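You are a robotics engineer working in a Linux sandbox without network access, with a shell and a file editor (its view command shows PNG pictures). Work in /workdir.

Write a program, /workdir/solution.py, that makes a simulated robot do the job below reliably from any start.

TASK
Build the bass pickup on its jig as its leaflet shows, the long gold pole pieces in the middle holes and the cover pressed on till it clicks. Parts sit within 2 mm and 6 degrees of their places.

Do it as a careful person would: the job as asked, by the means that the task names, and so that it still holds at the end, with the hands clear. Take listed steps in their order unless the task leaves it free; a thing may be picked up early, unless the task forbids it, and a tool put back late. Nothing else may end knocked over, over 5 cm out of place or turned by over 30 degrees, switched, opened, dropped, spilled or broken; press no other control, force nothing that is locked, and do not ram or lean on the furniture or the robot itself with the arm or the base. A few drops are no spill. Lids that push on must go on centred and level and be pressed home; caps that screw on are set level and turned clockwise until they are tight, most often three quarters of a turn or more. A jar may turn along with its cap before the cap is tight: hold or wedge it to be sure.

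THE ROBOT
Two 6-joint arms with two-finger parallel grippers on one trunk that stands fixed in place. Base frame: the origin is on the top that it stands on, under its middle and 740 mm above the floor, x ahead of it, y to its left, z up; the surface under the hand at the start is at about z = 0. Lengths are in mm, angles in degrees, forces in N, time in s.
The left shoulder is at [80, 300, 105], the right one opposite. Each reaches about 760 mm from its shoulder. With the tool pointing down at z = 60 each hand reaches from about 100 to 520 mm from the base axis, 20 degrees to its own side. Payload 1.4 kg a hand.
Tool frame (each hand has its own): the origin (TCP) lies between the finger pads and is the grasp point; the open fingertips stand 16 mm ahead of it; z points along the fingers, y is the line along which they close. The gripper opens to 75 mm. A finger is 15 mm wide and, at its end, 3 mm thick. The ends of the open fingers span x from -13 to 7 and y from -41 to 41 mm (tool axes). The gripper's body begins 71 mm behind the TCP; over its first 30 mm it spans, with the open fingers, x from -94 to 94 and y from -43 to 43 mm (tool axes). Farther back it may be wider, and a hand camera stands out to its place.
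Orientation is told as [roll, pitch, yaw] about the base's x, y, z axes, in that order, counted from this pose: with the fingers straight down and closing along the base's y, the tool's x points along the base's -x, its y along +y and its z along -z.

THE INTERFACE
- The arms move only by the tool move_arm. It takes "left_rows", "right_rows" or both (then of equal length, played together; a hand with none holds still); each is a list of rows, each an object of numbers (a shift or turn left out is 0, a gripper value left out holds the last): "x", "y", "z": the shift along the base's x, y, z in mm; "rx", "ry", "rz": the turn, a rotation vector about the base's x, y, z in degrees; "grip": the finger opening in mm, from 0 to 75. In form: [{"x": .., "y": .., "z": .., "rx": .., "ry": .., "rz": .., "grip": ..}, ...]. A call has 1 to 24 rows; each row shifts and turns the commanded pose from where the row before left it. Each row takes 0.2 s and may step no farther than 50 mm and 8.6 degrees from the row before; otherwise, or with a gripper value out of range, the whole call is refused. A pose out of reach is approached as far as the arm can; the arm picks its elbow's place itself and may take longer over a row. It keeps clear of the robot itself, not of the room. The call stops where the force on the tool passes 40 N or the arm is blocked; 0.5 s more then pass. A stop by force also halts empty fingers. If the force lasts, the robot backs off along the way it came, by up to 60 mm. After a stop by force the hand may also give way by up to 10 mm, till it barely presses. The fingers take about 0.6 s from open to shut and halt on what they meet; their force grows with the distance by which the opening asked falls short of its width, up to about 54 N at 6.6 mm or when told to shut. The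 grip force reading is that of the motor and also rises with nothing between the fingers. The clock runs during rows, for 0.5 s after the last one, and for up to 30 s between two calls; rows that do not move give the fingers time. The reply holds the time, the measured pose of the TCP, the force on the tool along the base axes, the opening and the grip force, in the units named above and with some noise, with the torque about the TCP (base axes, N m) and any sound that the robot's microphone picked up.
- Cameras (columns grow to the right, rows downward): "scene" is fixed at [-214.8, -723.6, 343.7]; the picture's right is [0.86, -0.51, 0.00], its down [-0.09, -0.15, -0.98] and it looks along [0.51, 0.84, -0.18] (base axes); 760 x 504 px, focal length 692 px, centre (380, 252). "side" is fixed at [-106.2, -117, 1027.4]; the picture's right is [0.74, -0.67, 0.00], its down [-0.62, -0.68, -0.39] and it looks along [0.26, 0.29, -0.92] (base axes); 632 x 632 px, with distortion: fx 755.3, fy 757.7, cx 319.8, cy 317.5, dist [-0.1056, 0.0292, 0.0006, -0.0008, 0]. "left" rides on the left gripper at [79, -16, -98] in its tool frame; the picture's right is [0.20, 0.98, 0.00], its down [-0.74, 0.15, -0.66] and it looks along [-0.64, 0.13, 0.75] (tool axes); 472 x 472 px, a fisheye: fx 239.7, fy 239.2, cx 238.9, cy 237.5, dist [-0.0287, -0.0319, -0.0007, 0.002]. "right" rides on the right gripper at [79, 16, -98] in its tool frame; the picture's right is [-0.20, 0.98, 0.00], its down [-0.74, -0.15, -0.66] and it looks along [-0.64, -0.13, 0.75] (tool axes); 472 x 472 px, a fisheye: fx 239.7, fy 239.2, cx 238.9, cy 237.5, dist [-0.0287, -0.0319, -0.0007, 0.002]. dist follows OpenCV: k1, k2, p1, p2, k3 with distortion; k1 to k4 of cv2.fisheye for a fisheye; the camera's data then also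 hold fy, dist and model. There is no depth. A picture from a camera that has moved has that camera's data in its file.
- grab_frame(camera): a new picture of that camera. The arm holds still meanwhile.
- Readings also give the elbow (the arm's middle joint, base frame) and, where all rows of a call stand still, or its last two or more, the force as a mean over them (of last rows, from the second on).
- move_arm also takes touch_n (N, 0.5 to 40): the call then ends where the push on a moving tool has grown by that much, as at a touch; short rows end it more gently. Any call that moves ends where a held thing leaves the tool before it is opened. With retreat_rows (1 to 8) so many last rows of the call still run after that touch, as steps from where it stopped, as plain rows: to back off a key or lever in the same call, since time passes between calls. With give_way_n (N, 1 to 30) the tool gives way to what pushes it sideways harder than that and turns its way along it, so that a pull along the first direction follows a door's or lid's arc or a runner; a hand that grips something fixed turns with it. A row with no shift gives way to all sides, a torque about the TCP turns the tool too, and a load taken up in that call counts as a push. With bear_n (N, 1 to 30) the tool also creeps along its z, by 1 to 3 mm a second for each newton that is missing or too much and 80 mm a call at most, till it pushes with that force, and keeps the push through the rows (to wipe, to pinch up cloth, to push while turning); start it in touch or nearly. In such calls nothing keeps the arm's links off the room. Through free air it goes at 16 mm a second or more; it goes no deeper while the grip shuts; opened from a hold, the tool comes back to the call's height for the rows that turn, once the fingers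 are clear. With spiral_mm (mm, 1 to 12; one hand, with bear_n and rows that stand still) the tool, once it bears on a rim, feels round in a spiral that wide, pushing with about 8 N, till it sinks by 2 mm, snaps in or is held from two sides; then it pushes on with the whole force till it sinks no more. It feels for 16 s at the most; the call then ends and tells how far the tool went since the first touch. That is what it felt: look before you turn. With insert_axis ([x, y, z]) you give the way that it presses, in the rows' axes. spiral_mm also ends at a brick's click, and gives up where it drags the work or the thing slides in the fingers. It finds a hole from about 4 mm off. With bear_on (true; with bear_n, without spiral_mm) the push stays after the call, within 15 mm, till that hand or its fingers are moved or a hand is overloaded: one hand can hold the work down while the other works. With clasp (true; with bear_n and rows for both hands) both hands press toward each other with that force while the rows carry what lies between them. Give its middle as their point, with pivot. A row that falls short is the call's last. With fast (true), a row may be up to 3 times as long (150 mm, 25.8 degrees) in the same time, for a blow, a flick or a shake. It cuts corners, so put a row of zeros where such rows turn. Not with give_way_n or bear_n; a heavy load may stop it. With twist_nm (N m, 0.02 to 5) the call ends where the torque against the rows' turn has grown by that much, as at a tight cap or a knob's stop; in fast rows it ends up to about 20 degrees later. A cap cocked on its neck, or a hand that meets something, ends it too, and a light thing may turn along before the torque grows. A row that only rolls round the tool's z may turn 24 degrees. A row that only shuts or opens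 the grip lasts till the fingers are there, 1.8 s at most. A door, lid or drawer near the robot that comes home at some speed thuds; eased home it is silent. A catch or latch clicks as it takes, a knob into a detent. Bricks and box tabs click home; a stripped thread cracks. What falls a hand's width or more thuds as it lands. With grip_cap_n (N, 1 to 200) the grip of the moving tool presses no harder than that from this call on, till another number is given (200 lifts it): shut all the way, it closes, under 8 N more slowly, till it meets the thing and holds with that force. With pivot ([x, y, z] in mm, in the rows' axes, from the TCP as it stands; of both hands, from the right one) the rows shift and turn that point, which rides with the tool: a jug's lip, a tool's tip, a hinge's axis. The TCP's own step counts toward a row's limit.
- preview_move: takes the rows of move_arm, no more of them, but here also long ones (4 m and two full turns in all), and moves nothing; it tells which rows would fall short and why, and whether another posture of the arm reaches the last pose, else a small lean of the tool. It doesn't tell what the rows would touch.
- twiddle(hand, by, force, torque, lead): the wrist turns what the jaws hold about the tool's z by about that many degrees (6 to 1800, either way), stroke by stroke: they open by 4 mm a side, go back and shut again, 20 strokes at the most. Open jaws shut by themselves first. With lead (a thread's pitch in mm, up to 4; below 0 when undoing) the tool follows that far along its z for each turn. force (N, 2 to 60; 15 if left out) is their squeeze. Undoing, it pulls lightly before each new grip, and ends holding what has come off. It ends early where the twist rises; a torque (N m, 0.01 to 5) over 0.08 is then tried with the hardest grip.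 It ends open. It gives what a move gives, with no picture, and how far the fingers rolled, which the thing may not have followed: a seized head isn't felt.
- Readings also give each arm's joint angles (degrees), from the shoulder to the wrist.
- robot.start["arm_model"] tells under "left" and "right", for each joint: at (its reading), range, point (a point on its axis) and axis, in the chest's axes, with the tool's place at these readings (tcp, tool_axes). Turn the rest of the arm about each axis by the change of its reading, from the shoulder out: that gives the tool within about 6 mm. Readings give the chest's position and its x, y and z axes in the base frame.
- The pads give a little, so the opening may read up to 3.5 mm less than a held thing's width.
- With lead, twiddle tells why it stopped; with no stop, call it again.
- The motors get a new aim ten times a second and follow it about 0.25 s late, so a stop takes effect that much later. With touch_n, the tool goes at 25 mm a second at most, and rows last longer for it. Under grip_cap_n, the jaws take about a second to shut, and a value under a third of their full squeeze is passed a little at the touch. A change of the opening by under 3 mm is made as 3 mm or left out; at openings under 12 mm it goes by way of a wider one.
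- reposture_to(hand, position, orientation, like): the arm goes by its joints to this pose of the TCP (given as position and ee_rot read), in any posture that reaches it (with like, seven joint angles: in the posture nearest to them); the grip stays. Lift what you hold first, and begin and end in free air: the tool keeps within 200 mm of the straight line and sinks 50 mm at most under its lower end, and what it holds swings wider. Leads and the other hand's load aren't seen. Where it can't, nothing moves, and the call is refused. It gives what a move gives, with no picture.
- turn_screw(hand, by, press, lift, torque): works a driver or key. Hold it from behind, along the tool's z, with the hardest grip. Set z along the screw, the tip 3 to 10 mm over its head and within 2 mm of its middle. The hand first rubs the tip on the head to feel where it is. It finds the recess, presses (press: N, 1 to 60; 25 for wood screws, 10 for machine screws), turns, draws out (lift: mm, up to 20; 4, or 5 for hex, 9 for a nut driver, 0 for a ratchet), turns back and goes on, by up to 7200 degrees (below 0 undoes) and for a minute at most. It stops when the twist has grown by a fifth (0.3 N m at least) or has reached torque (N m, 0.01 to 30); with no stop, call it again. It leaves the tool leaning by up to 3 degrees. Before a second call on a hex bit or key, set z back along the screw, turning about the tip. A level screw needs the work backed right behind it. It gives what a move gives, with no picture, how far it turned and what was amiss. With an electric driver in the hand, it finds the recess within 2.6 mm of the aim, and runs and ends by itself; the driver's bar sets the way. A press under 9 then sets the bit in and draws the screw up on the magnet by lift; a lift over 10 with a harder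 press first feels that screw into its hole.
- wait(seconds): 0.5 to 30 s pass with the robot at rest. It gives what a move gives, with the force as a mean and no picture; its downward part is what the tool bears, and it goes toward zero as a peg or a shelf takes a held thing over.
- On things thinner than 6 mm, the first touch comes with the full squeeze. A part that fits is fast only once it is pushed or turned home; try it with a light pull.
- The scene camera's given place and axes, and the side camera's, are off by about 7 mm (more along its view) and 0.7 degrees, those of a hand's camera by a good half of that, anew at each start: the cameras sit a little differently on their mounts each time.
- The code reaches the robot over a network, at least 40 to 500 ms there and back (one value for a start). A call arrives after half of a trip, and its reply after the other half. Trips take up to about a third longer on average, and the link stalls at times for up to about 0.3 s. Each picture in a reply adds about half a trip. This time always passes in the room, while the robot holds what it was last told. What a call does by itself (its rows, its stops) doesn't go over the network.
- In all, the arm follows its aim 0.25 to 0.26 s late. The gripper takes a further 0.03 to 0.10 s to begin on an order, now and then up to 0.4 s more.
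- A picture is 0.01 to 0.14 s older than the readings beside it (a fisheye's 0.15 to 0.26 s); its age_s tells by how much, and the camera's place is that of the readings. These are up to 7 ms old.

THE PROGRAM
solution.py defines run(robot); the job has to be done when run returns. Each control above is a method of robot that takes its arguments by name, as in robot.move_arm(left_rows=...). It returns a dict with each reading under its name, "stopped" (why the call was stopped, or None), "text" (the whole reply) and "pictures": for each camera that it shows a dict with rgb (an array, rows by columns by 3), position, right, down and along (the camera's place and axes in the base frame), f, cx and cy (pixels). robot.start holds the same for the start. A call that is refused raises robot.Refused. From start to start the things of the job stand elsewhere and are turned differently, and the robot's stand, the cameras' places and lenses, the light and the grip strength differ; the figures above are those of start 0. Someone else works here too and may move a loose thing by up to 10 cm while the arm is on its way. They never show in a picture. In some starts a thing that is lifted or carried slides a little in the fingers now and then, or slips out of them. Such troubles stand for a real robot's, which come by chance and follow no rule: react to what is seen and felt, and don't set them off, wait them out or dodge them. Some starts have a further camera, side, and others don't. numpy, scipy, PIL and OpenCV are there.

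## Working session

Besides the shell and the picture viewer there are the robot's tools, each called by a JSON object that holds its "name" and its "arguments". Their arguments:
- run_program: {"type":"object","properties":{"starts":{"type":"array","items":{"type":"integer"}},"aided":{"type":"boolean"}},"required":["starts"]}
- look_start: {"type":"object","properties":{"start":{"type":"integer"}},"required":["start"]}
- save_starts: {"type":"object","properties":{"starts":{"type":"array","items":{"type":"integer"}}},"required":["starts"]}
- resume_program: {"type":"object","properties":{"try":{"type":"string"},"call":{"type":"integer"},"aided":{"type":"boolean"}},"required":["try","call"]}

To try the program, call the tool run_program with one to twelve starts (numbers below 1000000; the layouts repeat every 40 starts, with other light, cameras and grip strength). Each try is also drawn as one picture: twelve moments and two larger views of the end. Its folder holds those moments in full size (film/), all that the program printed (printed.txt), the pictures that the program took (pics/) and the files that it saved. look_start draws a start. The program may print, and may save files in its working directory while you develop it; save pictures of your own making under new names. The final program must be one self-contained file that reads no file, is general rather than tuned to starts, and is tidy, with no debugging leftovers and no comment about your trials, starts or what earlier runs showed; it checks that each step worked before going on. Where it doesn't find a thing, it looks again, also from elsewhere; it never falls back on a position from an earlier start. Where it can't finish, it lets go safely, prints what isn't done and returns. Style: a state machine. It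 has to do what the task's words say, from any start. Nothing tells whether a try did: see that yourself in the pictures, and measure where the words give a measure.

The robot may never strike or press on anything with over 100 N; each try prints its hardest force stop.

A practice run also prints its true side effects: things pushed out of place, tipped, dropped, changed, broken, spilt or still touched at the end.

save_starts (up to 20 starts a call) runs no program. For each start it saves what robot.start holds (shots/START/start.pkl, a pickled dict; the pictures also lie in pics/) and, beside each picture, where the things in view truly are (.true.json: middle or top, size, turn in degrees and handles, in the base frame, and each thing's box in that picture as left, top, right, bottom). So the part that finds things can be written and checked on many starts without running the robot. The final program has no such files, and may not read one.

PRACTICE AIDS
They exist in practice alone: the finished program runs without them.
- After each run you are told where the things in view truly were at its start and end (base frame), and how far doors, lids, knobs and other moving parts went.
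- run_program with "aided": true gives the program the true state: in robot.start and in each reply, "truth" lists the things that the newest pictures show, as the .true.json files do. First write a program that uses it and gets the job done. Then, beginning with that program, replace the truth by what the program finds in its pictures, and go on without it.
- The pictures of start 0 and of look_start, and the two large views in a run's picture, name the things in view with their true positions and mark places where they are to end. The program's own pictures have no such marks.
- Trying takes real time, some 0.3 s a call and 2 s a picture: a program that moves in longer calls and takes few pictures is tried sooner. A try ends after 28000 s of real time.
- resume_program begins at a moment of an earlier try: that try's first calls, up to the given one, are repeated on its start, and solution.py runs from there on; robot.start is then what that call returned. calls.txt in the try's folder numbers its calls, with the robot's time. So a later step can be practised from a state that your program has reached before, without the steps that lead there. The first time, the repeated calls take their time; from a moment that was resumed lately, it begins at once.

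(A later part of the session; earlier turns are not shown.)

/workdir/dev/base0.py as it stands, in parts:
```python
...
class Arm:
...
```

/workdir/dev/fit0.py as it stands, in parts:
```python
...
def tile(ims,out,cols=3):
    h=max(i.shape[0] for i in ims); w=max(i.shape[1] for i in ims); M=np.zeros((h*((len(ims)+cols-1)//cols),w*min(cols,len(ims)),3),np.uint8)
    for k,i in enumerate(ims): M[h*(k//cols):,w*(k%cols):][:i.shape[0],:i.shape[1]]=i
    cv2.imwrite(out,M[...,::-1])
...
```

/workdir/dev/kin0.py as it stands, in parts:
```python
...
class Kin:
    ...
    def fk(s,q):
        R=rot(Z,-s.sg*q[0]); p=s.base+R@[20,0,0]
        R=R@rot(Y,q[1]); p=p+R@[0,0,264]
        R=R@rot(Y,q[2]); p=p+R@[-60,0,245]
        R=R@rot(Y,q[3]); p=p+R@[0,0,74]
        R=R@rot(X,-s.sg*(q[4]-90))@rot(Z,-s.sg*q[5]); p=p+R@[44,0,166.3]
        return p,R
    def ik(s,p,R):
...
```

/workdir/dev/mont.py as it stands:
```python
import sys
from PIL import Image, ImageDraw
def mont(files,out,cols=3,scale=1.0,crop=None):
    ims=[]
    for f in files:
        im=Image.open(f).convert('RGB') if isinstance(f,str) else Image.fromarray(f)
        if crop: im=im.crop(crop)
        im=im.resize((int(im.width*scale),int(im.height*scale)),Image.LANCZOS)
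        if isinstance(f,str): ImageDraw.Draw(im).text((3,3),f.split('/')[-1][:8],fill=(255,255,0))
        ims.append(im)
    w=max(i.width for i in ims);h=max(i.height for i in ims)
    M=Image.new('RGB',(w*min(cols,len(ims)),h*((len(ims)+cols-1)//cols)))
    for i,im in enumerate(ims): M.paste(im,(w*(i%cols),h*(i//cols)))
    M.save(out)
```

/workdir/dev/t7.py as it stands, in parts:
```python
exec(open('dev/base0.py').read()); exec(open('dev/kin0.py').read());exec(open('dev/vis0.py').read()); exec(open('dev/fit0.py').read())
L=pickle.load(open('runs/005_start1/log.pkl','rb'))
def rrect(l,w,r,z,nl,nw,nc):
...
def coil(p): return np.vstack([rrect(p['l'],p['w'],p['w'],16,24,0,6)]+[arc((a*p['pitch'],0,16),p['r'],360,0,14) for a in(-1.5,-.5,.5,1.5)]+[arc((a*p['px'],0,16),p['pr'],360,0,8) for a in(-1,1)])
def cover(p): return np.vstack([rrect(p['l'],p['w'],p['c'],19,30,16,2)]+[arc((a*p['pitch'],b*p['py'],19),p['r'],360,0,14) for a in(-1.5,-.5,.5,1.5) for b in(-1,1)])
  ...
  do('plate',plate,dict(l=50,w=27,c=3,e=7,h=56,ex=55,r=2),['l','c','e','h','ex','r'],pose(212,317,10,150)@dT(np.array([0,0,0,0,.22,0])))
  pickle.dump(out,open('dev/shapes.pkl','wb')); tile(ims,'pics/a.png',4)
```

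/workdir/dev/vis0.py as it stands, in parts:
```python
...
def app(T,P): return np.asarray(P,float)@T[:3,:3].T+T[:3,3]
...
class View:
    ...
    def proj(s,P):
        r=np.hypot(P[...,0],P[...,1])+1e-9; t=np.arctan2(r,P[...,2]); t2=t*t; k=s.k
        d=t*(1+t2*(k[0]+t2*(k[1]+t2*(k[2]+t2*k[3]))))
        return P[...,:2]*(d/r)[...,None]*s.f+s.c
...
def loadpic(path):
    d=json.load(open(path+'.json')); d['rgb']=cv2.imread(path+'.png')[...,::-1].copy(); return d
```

View /workdir/pics/a.png

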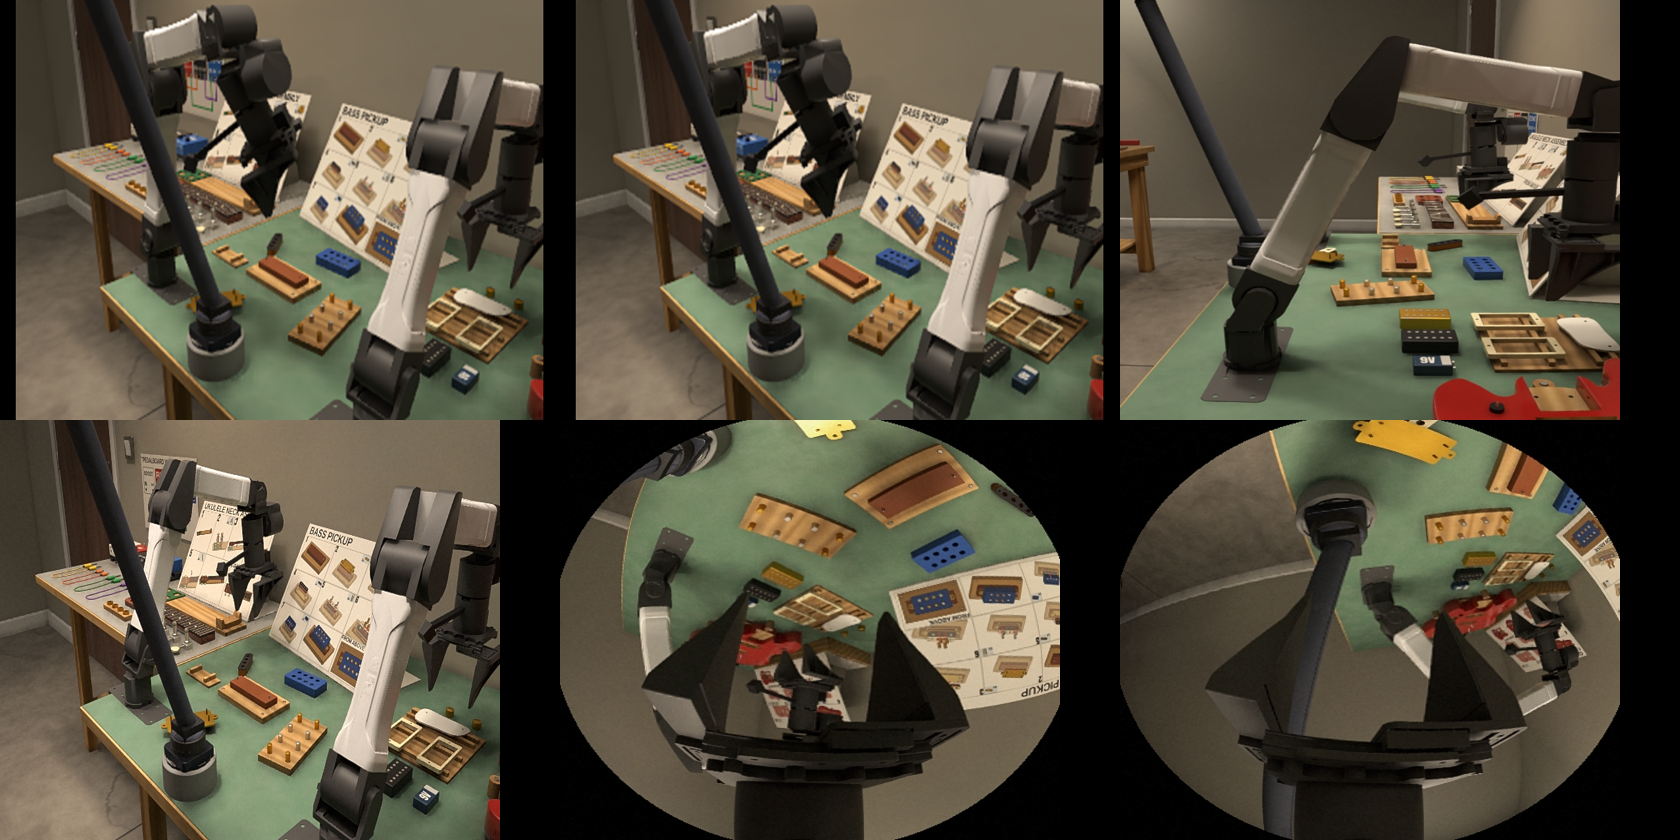

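```bash
cd /workdir; cat > dev/t9.py <<'E'
exec(open('dev/vis0.py').read()); exec(open('dev/fit0.py').read())
def pj(p,P):
    R=np.array([p['right'],p['down'],p['along']]); c=(P-p['position'])@R.T; x=c[...,:2]/c[...,2:]; r2=(x*x).sum(-1,keepdims=True); k=p.get('dist',[0,0])
    return x*(1+k[0]*r2+k[1]*r2*r2)*p['f']+[p['cx'],p['cy']]
ims=[]
for s in [34,24,0,39,15,25,2,9]:
    st=pickle.load(open(f'shots/{s}/start.pkl','rb')); p=st['pictures']['scene']; im=p['rgb'].copy()
    for x in(-100,0):
      for z in range(0,601,100):
        u=pj(p,np.array([x,0,z])); cv2.circle(im,tuple(u.astype(int)),3,(255,255,0) if x==0 else (0,255,255),-1)
    a=im[:,:380]
    p=st['pictures']['side']; im=p['rgb'].copy()
    for x in(-100,0):
      for z in range(0,601,100):
        u=pj(p,np.array([x,0,z])); cv2.circle(im,tuple(u.astype(int)),4,(255,255,0) if x==0 else (0,255,255),-1)
    ims.append(cv2.resize(np.hstack([a,cv2.resize(im,(504,504))]),None,fx=.62,fy=.62,interpolation=cv2.INTER_AREA)); print(s,st['pictures']['scene']['position'],p['position'])
tile(ims,'pics/a.png',3)
E
python3 dev/t9.py
```

```text
34 [-397.60 -615.80  500.90] [ 207.60 -883.80  350.60]
24 [ -79.70 -738.70  336.00] [-186.70 -382.20  803.20]
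0 [-214.80 -723.60  343.70] [-106.20 -117.00 1027.40]
39 [-299.10 -640.40  477.60] [-343.00  495.60  836.50]
15 [-270.40  658.30  529.40] [ -96.60 -432.70  817.40]
25 [-391.60  536.50  376.20] [ 358.30  754.10  638.20]
2 [-320.20  976.90  509.10] [-661.10 1362.60 1155.90]
9 [-382.10 -570.60  433.60] [-114.50 -626.30 1151.00]
```

View /workdir/pics/a.png

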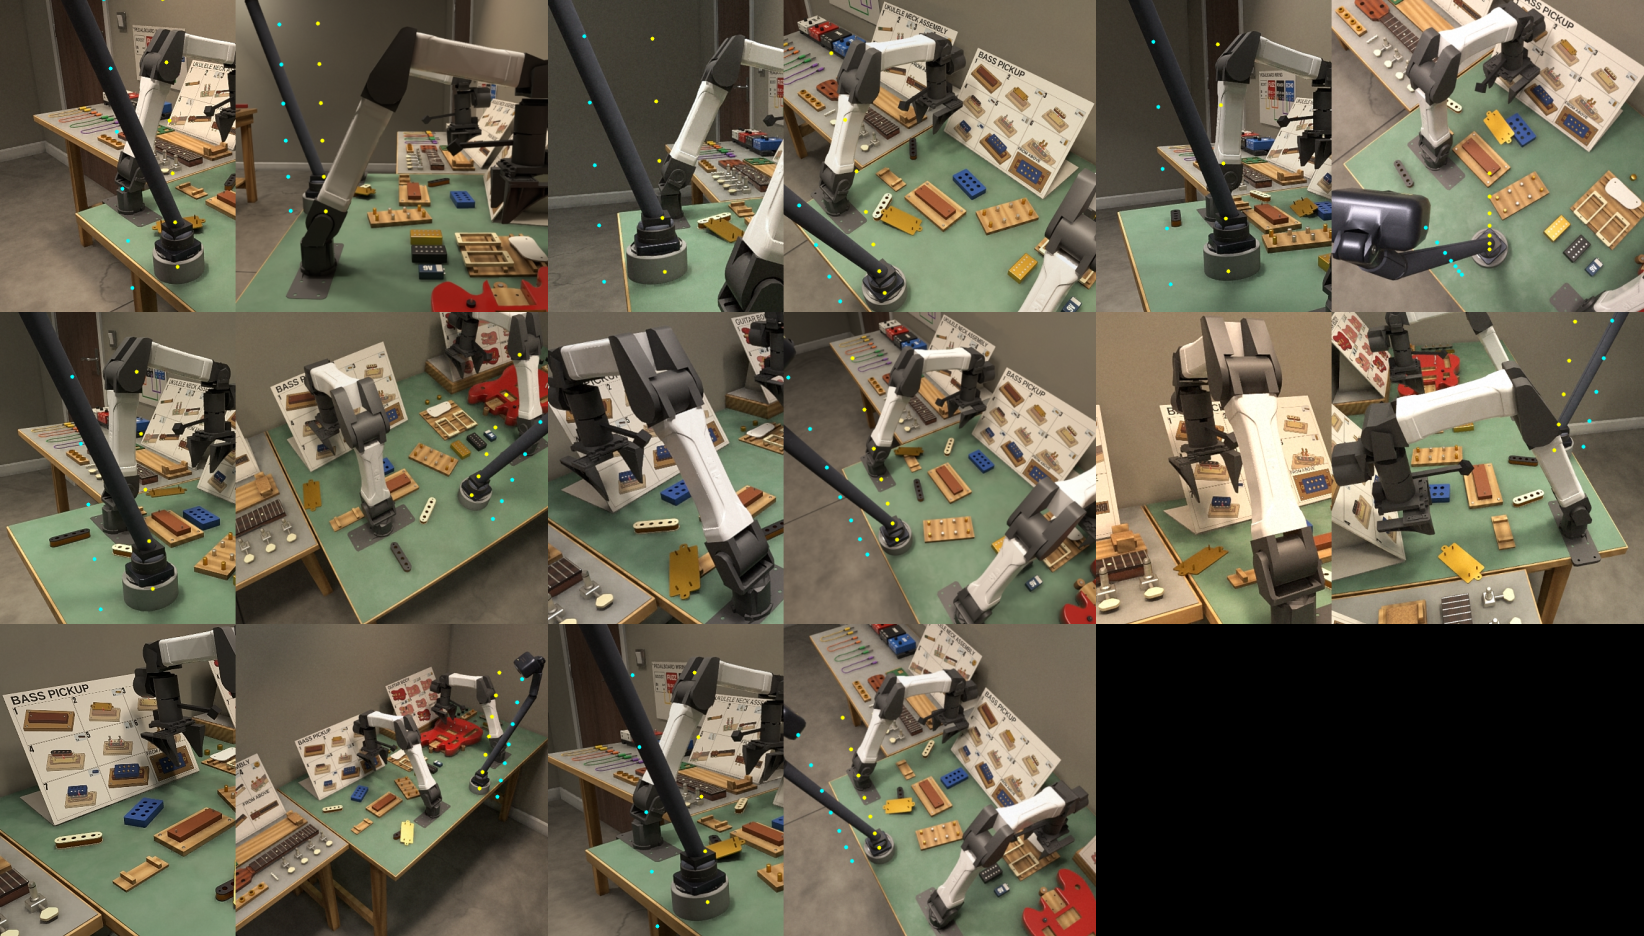

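```bash
cd /workdir; cat dev/base0.py dev/kin0.py > solution.py; cat >> solution.py <<'E'
def run(robot):
    a=Arm(robot,'left'); k=Kin('left')
    st={'q':k.ik(a.p,a.R)}
    def jgo(q,hold=3,grip=None):
        q=np.array(q,float); q0=st['q']; n=int(np.abs(q-q0).max()/4)+2; rows=[]
        for i in range(1,n+1):
            p,R=k.fk(q0+(q-q0)*i/n); d=p-a.p; w=Rot.from_matrix(R@a.R.T).as_rotvec(degrees=True); a.p,a.R=p,R
            rows.append(dict(x=d[0],y=d[1],z=d[2],rx=w[0],ry=w[1],rz=w[2]))
        rows+=[{'x':0} for i in range(hold)]
        if grip is not None: rows[0]['grip']=grip
        if q[0]>100: print(robot.preview_move(left_rows=rows[:24])['text'])
        while rows:
            o=robot.move_arm(left_rows=rows[:24]); rows=rows[24:]
            if o['stopped']:
                print(o['text'].split('right_position')[0]); robot.grab_frame(camera='side'); robot.grab_frame(camera='scene'); return None
        st['q']=q; return o
    for h in (30,-15,-60): jgo([-h,0,75,86,90,0])
    jgo([160,-25,105,86,90,0])
E
```

```text
(no output)
```

{"name": "run_program", "arguments": {"starts": [34]}}

```text
start 34: the program ran to its end; ended at 16 s after 7 calls; force stops 1, the hardest at 40 N; side effects: none; picture: runs/007_start34/film.png
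truly, at the start (base frame, mm): brass baseplate middle [87.0, 124.0, 23.0], turned 154.0 degrees; black coil middle [353.0, 241.0, 8.0], turned 33.0 degrees; cream coil middle [94.0, 146.0, 8.0], turned -120.0 degrees; short silver pole piece middle [200.0, -90.0, 16.0], turned -78.0 degrees; long gold pole piece middle [269.0, -32.0, 17.0], turned -78.0 degrees; long gold pole piece middle [152.0, -58.0, 17.0], turned -78.0 degrees; short silver pole piece middle [239.0, -82.0, 16.0], turned -78.0 degrees; short silver pole piece middle [230.0, -41.0, 16.0], turned -78.0 degrees; long gold pole piece middle [161.0, -99.0, 17.0], turned -78.0 degrees; long gold pole piece middle [278.0, -73.0, 17.0], turned -78.0 degrees; short silver pole piece middle [191.0, -49.0, 16.0], turned -78.0 degrees; blue pickup cover middle [401.0, 68.0, 9.0], turned -86.0 degrees; cream pickup ring middle [385.0, -292.0, 18.0], turned -90.0 degrees; ribbed parts board middle [430.0, -250.0, 7.0], turned -90.0 degrees; cream pickup ring middle [385.0, -208.0, 18.0], turned -90.0 degrees; white pickguard middle [481.0, -248.0, 16.0], turned -90.0 degrees
truly, at the end (base frame, mm): brass baseplate middle [87.0, 124.0, 23.0], turned 154.0 degrees; black coil middle [353.0, 241.0, 8.0], turned 33.0 degrees; cream coil middle [94.0, 146.0, 8.0], turned -120.0 degrees; short silver pole piece middle [200.0, -90.0, 16.0], turned -78.0 degrees; long gold pole piece middle [269.0, -32.0, 17.0], turned -78.0 degrees; long gold pole piece middle [152.0, -58.0, 17.0], turned -78.0 degrees; short silver pole piece middle [239.0, -82.0, 16.0], turned -78.0 degrees; short silver pole piece middle [230.0, -41.0, 16.0], turned -78.0 degrees; long gold pole piece middle [161.0, -99.0, 17.0], turned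 -78.0 degrees; long gold pole piece middle [278.0, -73.0, 17.0], turned -78.0 degrees; short silver pole piece middle [191.0, -49.0, 16.0], turned -78.0 degrees; blue pickup cover middle [401.0, 68.0, 9.0], turned -86.0 degrees; cream pickup ring middle [385.0, -292.0, 18.0], turned -90.0 degrees; ribbed parts board middle [430.0, -250.0, 7.0], turned -90.0 degrees; cream pickup ring middle [385.0, -208.0, 18.0], turned -90.0 degrees; white pickguard middle [481.0, -248.0, 16.0], turned -90.0 degrees
every row is in reach
time_s: 15.1
left_position: [40.3, 70.3, 249.6]
left_ee_rot: [17.7, -27.1, -98.1]
left_force: [0.9, 3.6, -6.3]
left_torque: [-0.18, -0.03, 0.11]
left_grip_width: 71.6
left_gripper_force: 0.0
left_joint angles: [109.0, -15.7, 0.0, 91.2, 80.9, 112.4, 10.5]
left_elbow: [77.0, 348.1, 359.0]
```

```bash
cd /workdir; head -c 600 runs/007_start34/printed.txt | head -3; cat runs/007_start34/calls.txt | tr '\n' ';'; python3 -c "
import sys,glob; sys.path.insert(0,'dev')
from mont import *
import numpy as np
f=sorted(glob.glob('runs/007_start34/pics/*.png')); print(f)
mont(f[-2:],'pics/a.png',2,.9)
"
```

```text
every row is in reach
time_s: 15.1
left_position: [40.3, 70.3, 249.6]
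1 3.0 s move_arm;2 7.0 s move_arm;3 10.9 s move_arm;4 11.0 s preview_move;5 15.1 s move_arm;6 15.2 s grab_frame;7 15.4 s grab_frame;['runs/007_start34/pics/000_left.png', 'runs/007_start34/pics/000_right.png', 'runs/007_start34/pics/000_scene.png', 'runs/007_start34/pics/000_side.png', 'runs/007_start34/pics/008_side.png', 'runs/007_start34/pics/009_scene.png']
```

View /workdir/pics/a.png

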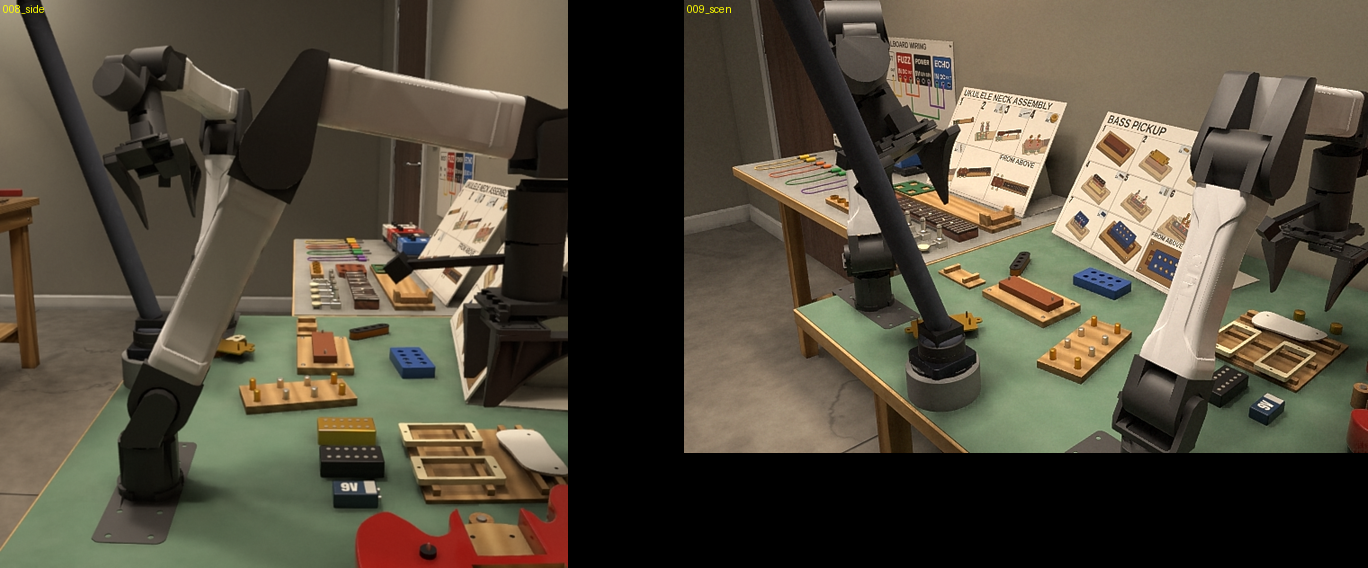

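```bash
cd /workdir; cat > dev/t10.py <<'E'
import sys; sys.argv=['x']
__name__='m'; exec(open('dev/t7.py').read())
import glob
M={'cream coil':(coil(dict(l=46,w=11.5,pitch=19,r=4.9,px=39.5,pr=2)),[(x,y,16) for x in(-19,0,19) for y in(-7,0,7)],8),
'black coil':(coil(dict(l=46,w=11.5,pitch=19,r=4.9,px=39.5,pr=2)),[(x,y,16) for x in(-19,0,19) for y in(-7,0,7)],8),
'blue pickup cover':(cover(dict(l=49,w=26,c=3.5,pitch=19,py=12,r=5.4)),[(x,y,19) for x in(-40,-19,0,19,40) for y in(-20,0,20)],9.5)}
def feats(v):
    I=np.log(cv2.GaussianBlur(v.img,(0,0),.8)+6); F=np.dstack([I[...,1]-I[...,0],I[...,1]-I[...,2],I[...,1]])
    m=(F[...,0]>.04)&(F[...,1]>.05)&(F[...,2]>np.log(50)); m[260:]=0
    t=np.median(F[m],0); return F-t,t,m
from PIL import Image
A=[];tb=[];tt=[]
for s in range(40):
    v=View(loadpic(f'shots/{s}/pics/000_left')); F,t,m=feats(v); tb.append(t); tt.append(F[m][::50])
    yy,xx=np.mgrid[:472,:472]; k=(yy<200)&(np.hypot(xx-v.c[0],yy-v.c[1])<240); A.append(F[k][::7])
for f in glob.glob('runs/006_*/pics/*left.png'):
    v=View(loadpic(f[:-4])); F,t,m=feats(v)
    if m.sum()>20000: A.append(F[k][::7])
tb=np.array(tb); print(tb.min(0),np.median(tb,0),tb.max(0)); print(np.vstack(tt).std(0))
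A=np.vstack(A)
def H(i,j,ri,rj):
    h=np.histogram2d(A[:,j],A[:,i],bins=300,range=[rj,ri])[0]; h=np.log1p(h); im=cv2.resize(cv2.applyColorMap((255*np.minimum(h/7,1)).astype(np.uint8),cv2.COLORMAP_TURBO),(600,600))[...,::-1].copy()
    for x in np.arange(-3,3,.2):
        u=int((x-ri[0])/(ri[1]-ri[0])*600); w=int((x-rj[0])/(rj[1]-rj[0])*600)
        cv2.putText(im,f'{x:.1f}',(u-10,590),0,.35,(255,255,255)); cv2.putText(im,f'{x:.1f}',(2,w+4),0,.35,(255,255,255))
    return im
tile([H(0,1,(-1.2,.8),(-1.4,1.8)),H(0,2,(-1.2,.8),(-2,1.2)),H(1,2,(-1.4,1.8),(-2,1.2))],'pics/a.png',3)
L=pickle.load(open('runs/005_start1/log.pkl','rb')); S=pickle.load(open('dev/shapes.pkl','rb'))
for tag,P in [('coil',M['cream coil'][1]),('black',M['cream coil'][1]),('cover',M['blue pickup cover'][1]),('rack',[(0,y,12) for y in range(-70,71,10)]),('jig',[(x,32,10) for x in range(-60,61,10)]),('jig',[(x,0,25) for x in range(-40,41,10)]),('plate',[(x,0,2.5) for x in range(-40,41,10)])]:
    C=[]
    for o,T in zip([o for o in L if o['tag']==tag],S[tag][1]):
        v=View(o['pictures']['left']); F=feats(v)[0]; u=v.proj(app(T,P)).round().astype(int); C.append(F[u[:,1],u[:,0]])
    C=np.vstack(C); print(tag,np.median(C,0),C.std(0))
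E
python3 dev/t10.py
```

```text
[ 0.07  0.17  4.68] [ 0.13  0.24  4.83] [ 0.24  0.30  5.03]
[ 0.02  0.02  0.17]
coil [-0.26  0.04  0.42] [ 0.01  0.01  0.11]
black [-0.22 -0.16 -0.72] [ 0.01  0.01  0.21]
cover [ 0.16 -0.70 -0.44] [ 0.10  0.08  0.26]
rack [-0.45  0.24 -0.40] [ 0.07  0.05  0.42]
jig [-0.44  0.22 -0.18] [ 0.02  0.03  0.23]
jig [-0.64  0.11 -0.48] [ 0.03  0.05  0.21]
plate [-0.42  0.88  0.32] [ 0.05  0.12  0.26]
```

View /workdir/pics/a.png

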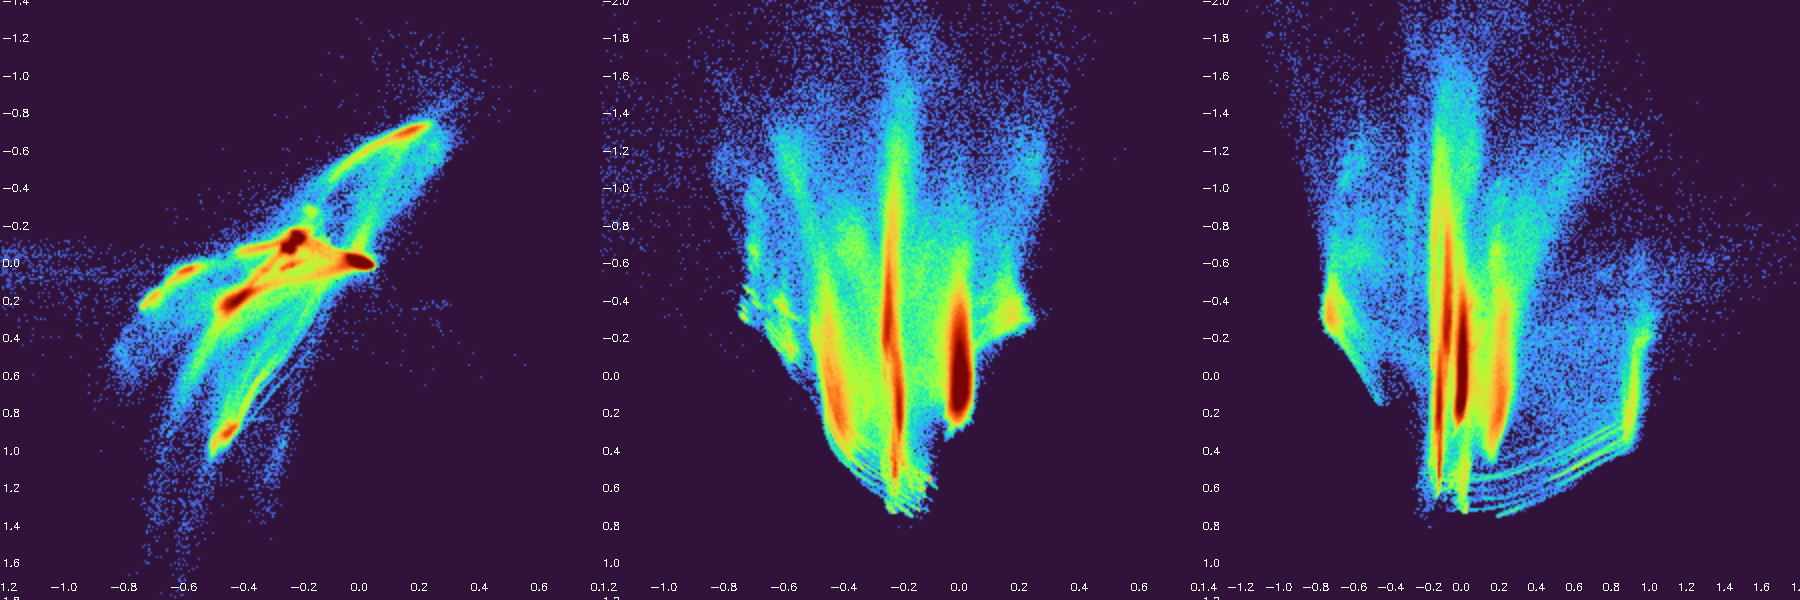

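```bash
cd /workdir; ls; ls dev runs; wc -l dev/*.py; cat dev/base0.py dev/kin0.py dev/vis0.py
```

```text
dev
lst.py
pics
runs
shots
solution.py
start0
dev:
base0.py
fit0.py
kin0.py
mont.py
shapes.pkl
t1.py
t10.py
t2.py
t3.py
t4.py
t5.py
t6.py
t7.py
t8.py
t9.py
vis0.py

runs:
003_start1
004_start1
005_start1
006_start0
006_start13
006_start2
006_start24
006_start28
006_start34
006_start39
006_start6
007_start34
   23 dev/base0.py
   63 dev/fit0.py
   24 dev/kin0.py
   14 dev/mont.py
   11 dev/t1.py
   33 dev/t10.py
   13 dev/t2.py
   20 dev/t3.py
   10 dev/t4.py
   13 dev/t5.py
   17 dev/t6.py
   36 dev/t7.py
    6 dev/t8.py
   17 dev/t9.py
   28 dev/vis0.py
  328 total
import numpy as np, pickle, time, cv2
from scipy.spatial.transform import Rotation as Rot
R0=np.diag([-1.,1,-1])
def rpy(r): return Rot.from_euler('xyz',r,degrees=True).as_matrix()@R0
LOG=[]
class Arm:
    def __init__(s,robot,h):
        s.r=robot; s.h=h; s.last=robot.start
        s.p=np.array(robot.start[h+'_position'],float); s.R=rpy(robot.start[h+'_ee_rot'])
    def go(s,p,R=None,grip=None,step=40,hold=0,**kw):
        p=np.array(p,float); R=s.R if R is None else R
        d=p-s.p; w=Rot.from_matrix(R@s.R.T).as_rotvec(degrees=True)
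        n=int(max(1,np.ceil(np.linalg.norm(d)/step),np.ceil(np.linalg.norm(w)/8)))
        rows=[dict(x=d[0]/n,y=d[1]/n,z=d[2]/n,rx=w[0]/n,ry=w[1]/n,rz=w[2]/n) for i in range(n)]+[{'x':0} for i in range(hold)]
        if grip is not None: rows[0]['grip']=grip
        while rows:
            o=s.r.move_arm(**{s.h+'_rows':rows[:24]},**kw); rows=rows[24:]
        s.p=p; s.R=R; s.last=o
        if 0: print('go',np.round(p,1),'->',o[s.h+'_position'],o[s.h+'_ee_rot'],o['stopped'],'F',o[s.h+'_force'],'g',o[s.h+'_grip_width'],'t',o['time_s'],list(o['pictures']))
        return o
    def snap(s,tag,cam=None):
        o=s.r.grab_frame(camera=cam or s.h); o=dict(o); o['tag']=tag; LOG.append(o); return o
def save(): pickle.dump(LOG,open('log.pkl','wb'))
def rot(axis,deg): return Rot.from_rotvec(np.radians(deg)*np.asarray(axis,float)).as_matrix()
X,Y,Z=np.eye(3)
class Kin:
    def __init__(s,side):
        s.sg=1 if side=='left' else -1
        s.base=np.array([60.,300*s.sg,105.])
        s.lo=np.array([-148,-88,2,-88,2,-118.]); s.hi=np.array([173,118,175,88,178,118.])
    def fk(s,q):
        R=rot(Z,-s.sg*q[0]); p=s.base+R@[20,0,0]
        R=R@rot(Y,q[1]); p=p+R@[0,0,264]
        R=R@rot(Y,q[2]); p=p+R@[-60,0,245]
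        R=R@rot(Y,q[3]); p=p+R@[0,0,74]
        R=R@rot(X,-s.sg*(q[4]-90))@rot(Z,-s.sg*q[5]); p=p+R@[44,0,166.3]
        return p,R
    def ik(s,p,R):
        W=np.asarray(p)-R@[44,0,166.3]-s.base
        h=np.degrees(np.arctan2(W[1],W[0])); R1=rot(Z,h); L=R1.T@R
        a,b,c=Rot.from_matrix(L).as_euler('YXZ',degrees=True); a%=360
        r=np.hypot(W[0],W[1])-20-74*np.sin(np.radians(a)); z=W[2]-74*np.cos(np.radians(a))
        l2=np.hypot(245,60); d=(r*r+z*z-264**2-l2**2)/(2*264*l2)
        if abs(d)>1: return None
        e=np.arccos(d); q2=np.degrees(np.arctan2(r,z)-np.arctan2(l2*np.sin(e),264+l2*np.cos(e)))
        q3=np.degrees(e+np.arctan2(60,245))
        return np.array([-s.sg*h,q2,q3,a-q2-q3,90-s.sg*b,-s.sg*c])
import numpy as np, cv2, pickle, json
from scipy.spatial.transform import Rotation as Rot
def T_(R=np.eye(3),p=(0,0,0)):
    T=np.eye(4); T[:3,:3]=R; T[:3,3]=p; return T
def app(T,P): return np.asarray(P,float)@T[:3,:3].T+T[:3,3]
inv=np.linalg.inv
def dT(v): return T_(Rot.from_rotvec(v[3:]).as_matrix(),v[:3])
class View:
    def __init__(s,pic):
        s.rgb=pic['rgb']; s.img=pic['rgb'].astype(np.float32)
        R=np.array([pic['right'],pic['down'],pic['along']]).T
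        s.T=T_(Rot.from_matrix(R).as_matrix(),pic['position'])
        s.f=np.array([pic['f'],pic.get('fy',pic['f'])]); s.c=np.array([pic['cx'],pic['cy']]); s.k=pic['dist']
    def proj(s,P):
        r=np.hypot(P[...,0],P[...,1])+1e-9; t=np.arctan2(r,P[...,2]); t2=t*t; k=s.k
        d=t*(1+t2*(k[0]+t2*(k[1]+t2*(k[2]+t2*k[3]))))
        return P[...,:2]*(d/r)[...,None]*s.f+s.c
    def ray(s,uv):
        m=(np.asarray(uv,float)-s.c)/s.f; d=np.linalg.norm(m,axis=-1)+1e-9; t=d.copy(); k=s.k
        for i in range(12):
            t2=t*t; t=d/(1+t2*(k[0]+t2*(k[1]+t2*(k[2]+t2*k[3]))))
        return np.concatenate([m*(np.sin(t)/d)[...,None],np.cos(t)[...,None]],-1)
    def rect(s,Tco,w,h,z,res):
        x,y=np.meshgrid(np.arange(-w/2,w/2,res),np.arange(h/2,-h/2,-res))
        uv=s.proj(app(Tco,np.stack([x,y,x*0+z],-1))).astype(np.float32)
        return cv2.remap(s.rgb,uv[...,0],uv[...,1],cv2.INTER_CUBIC)
def loadpic(path):
    d=json.load(open(path+'.json')); d['rgb']=cv2.imread(path+'.png')[...,::-1].copy(); return d
```

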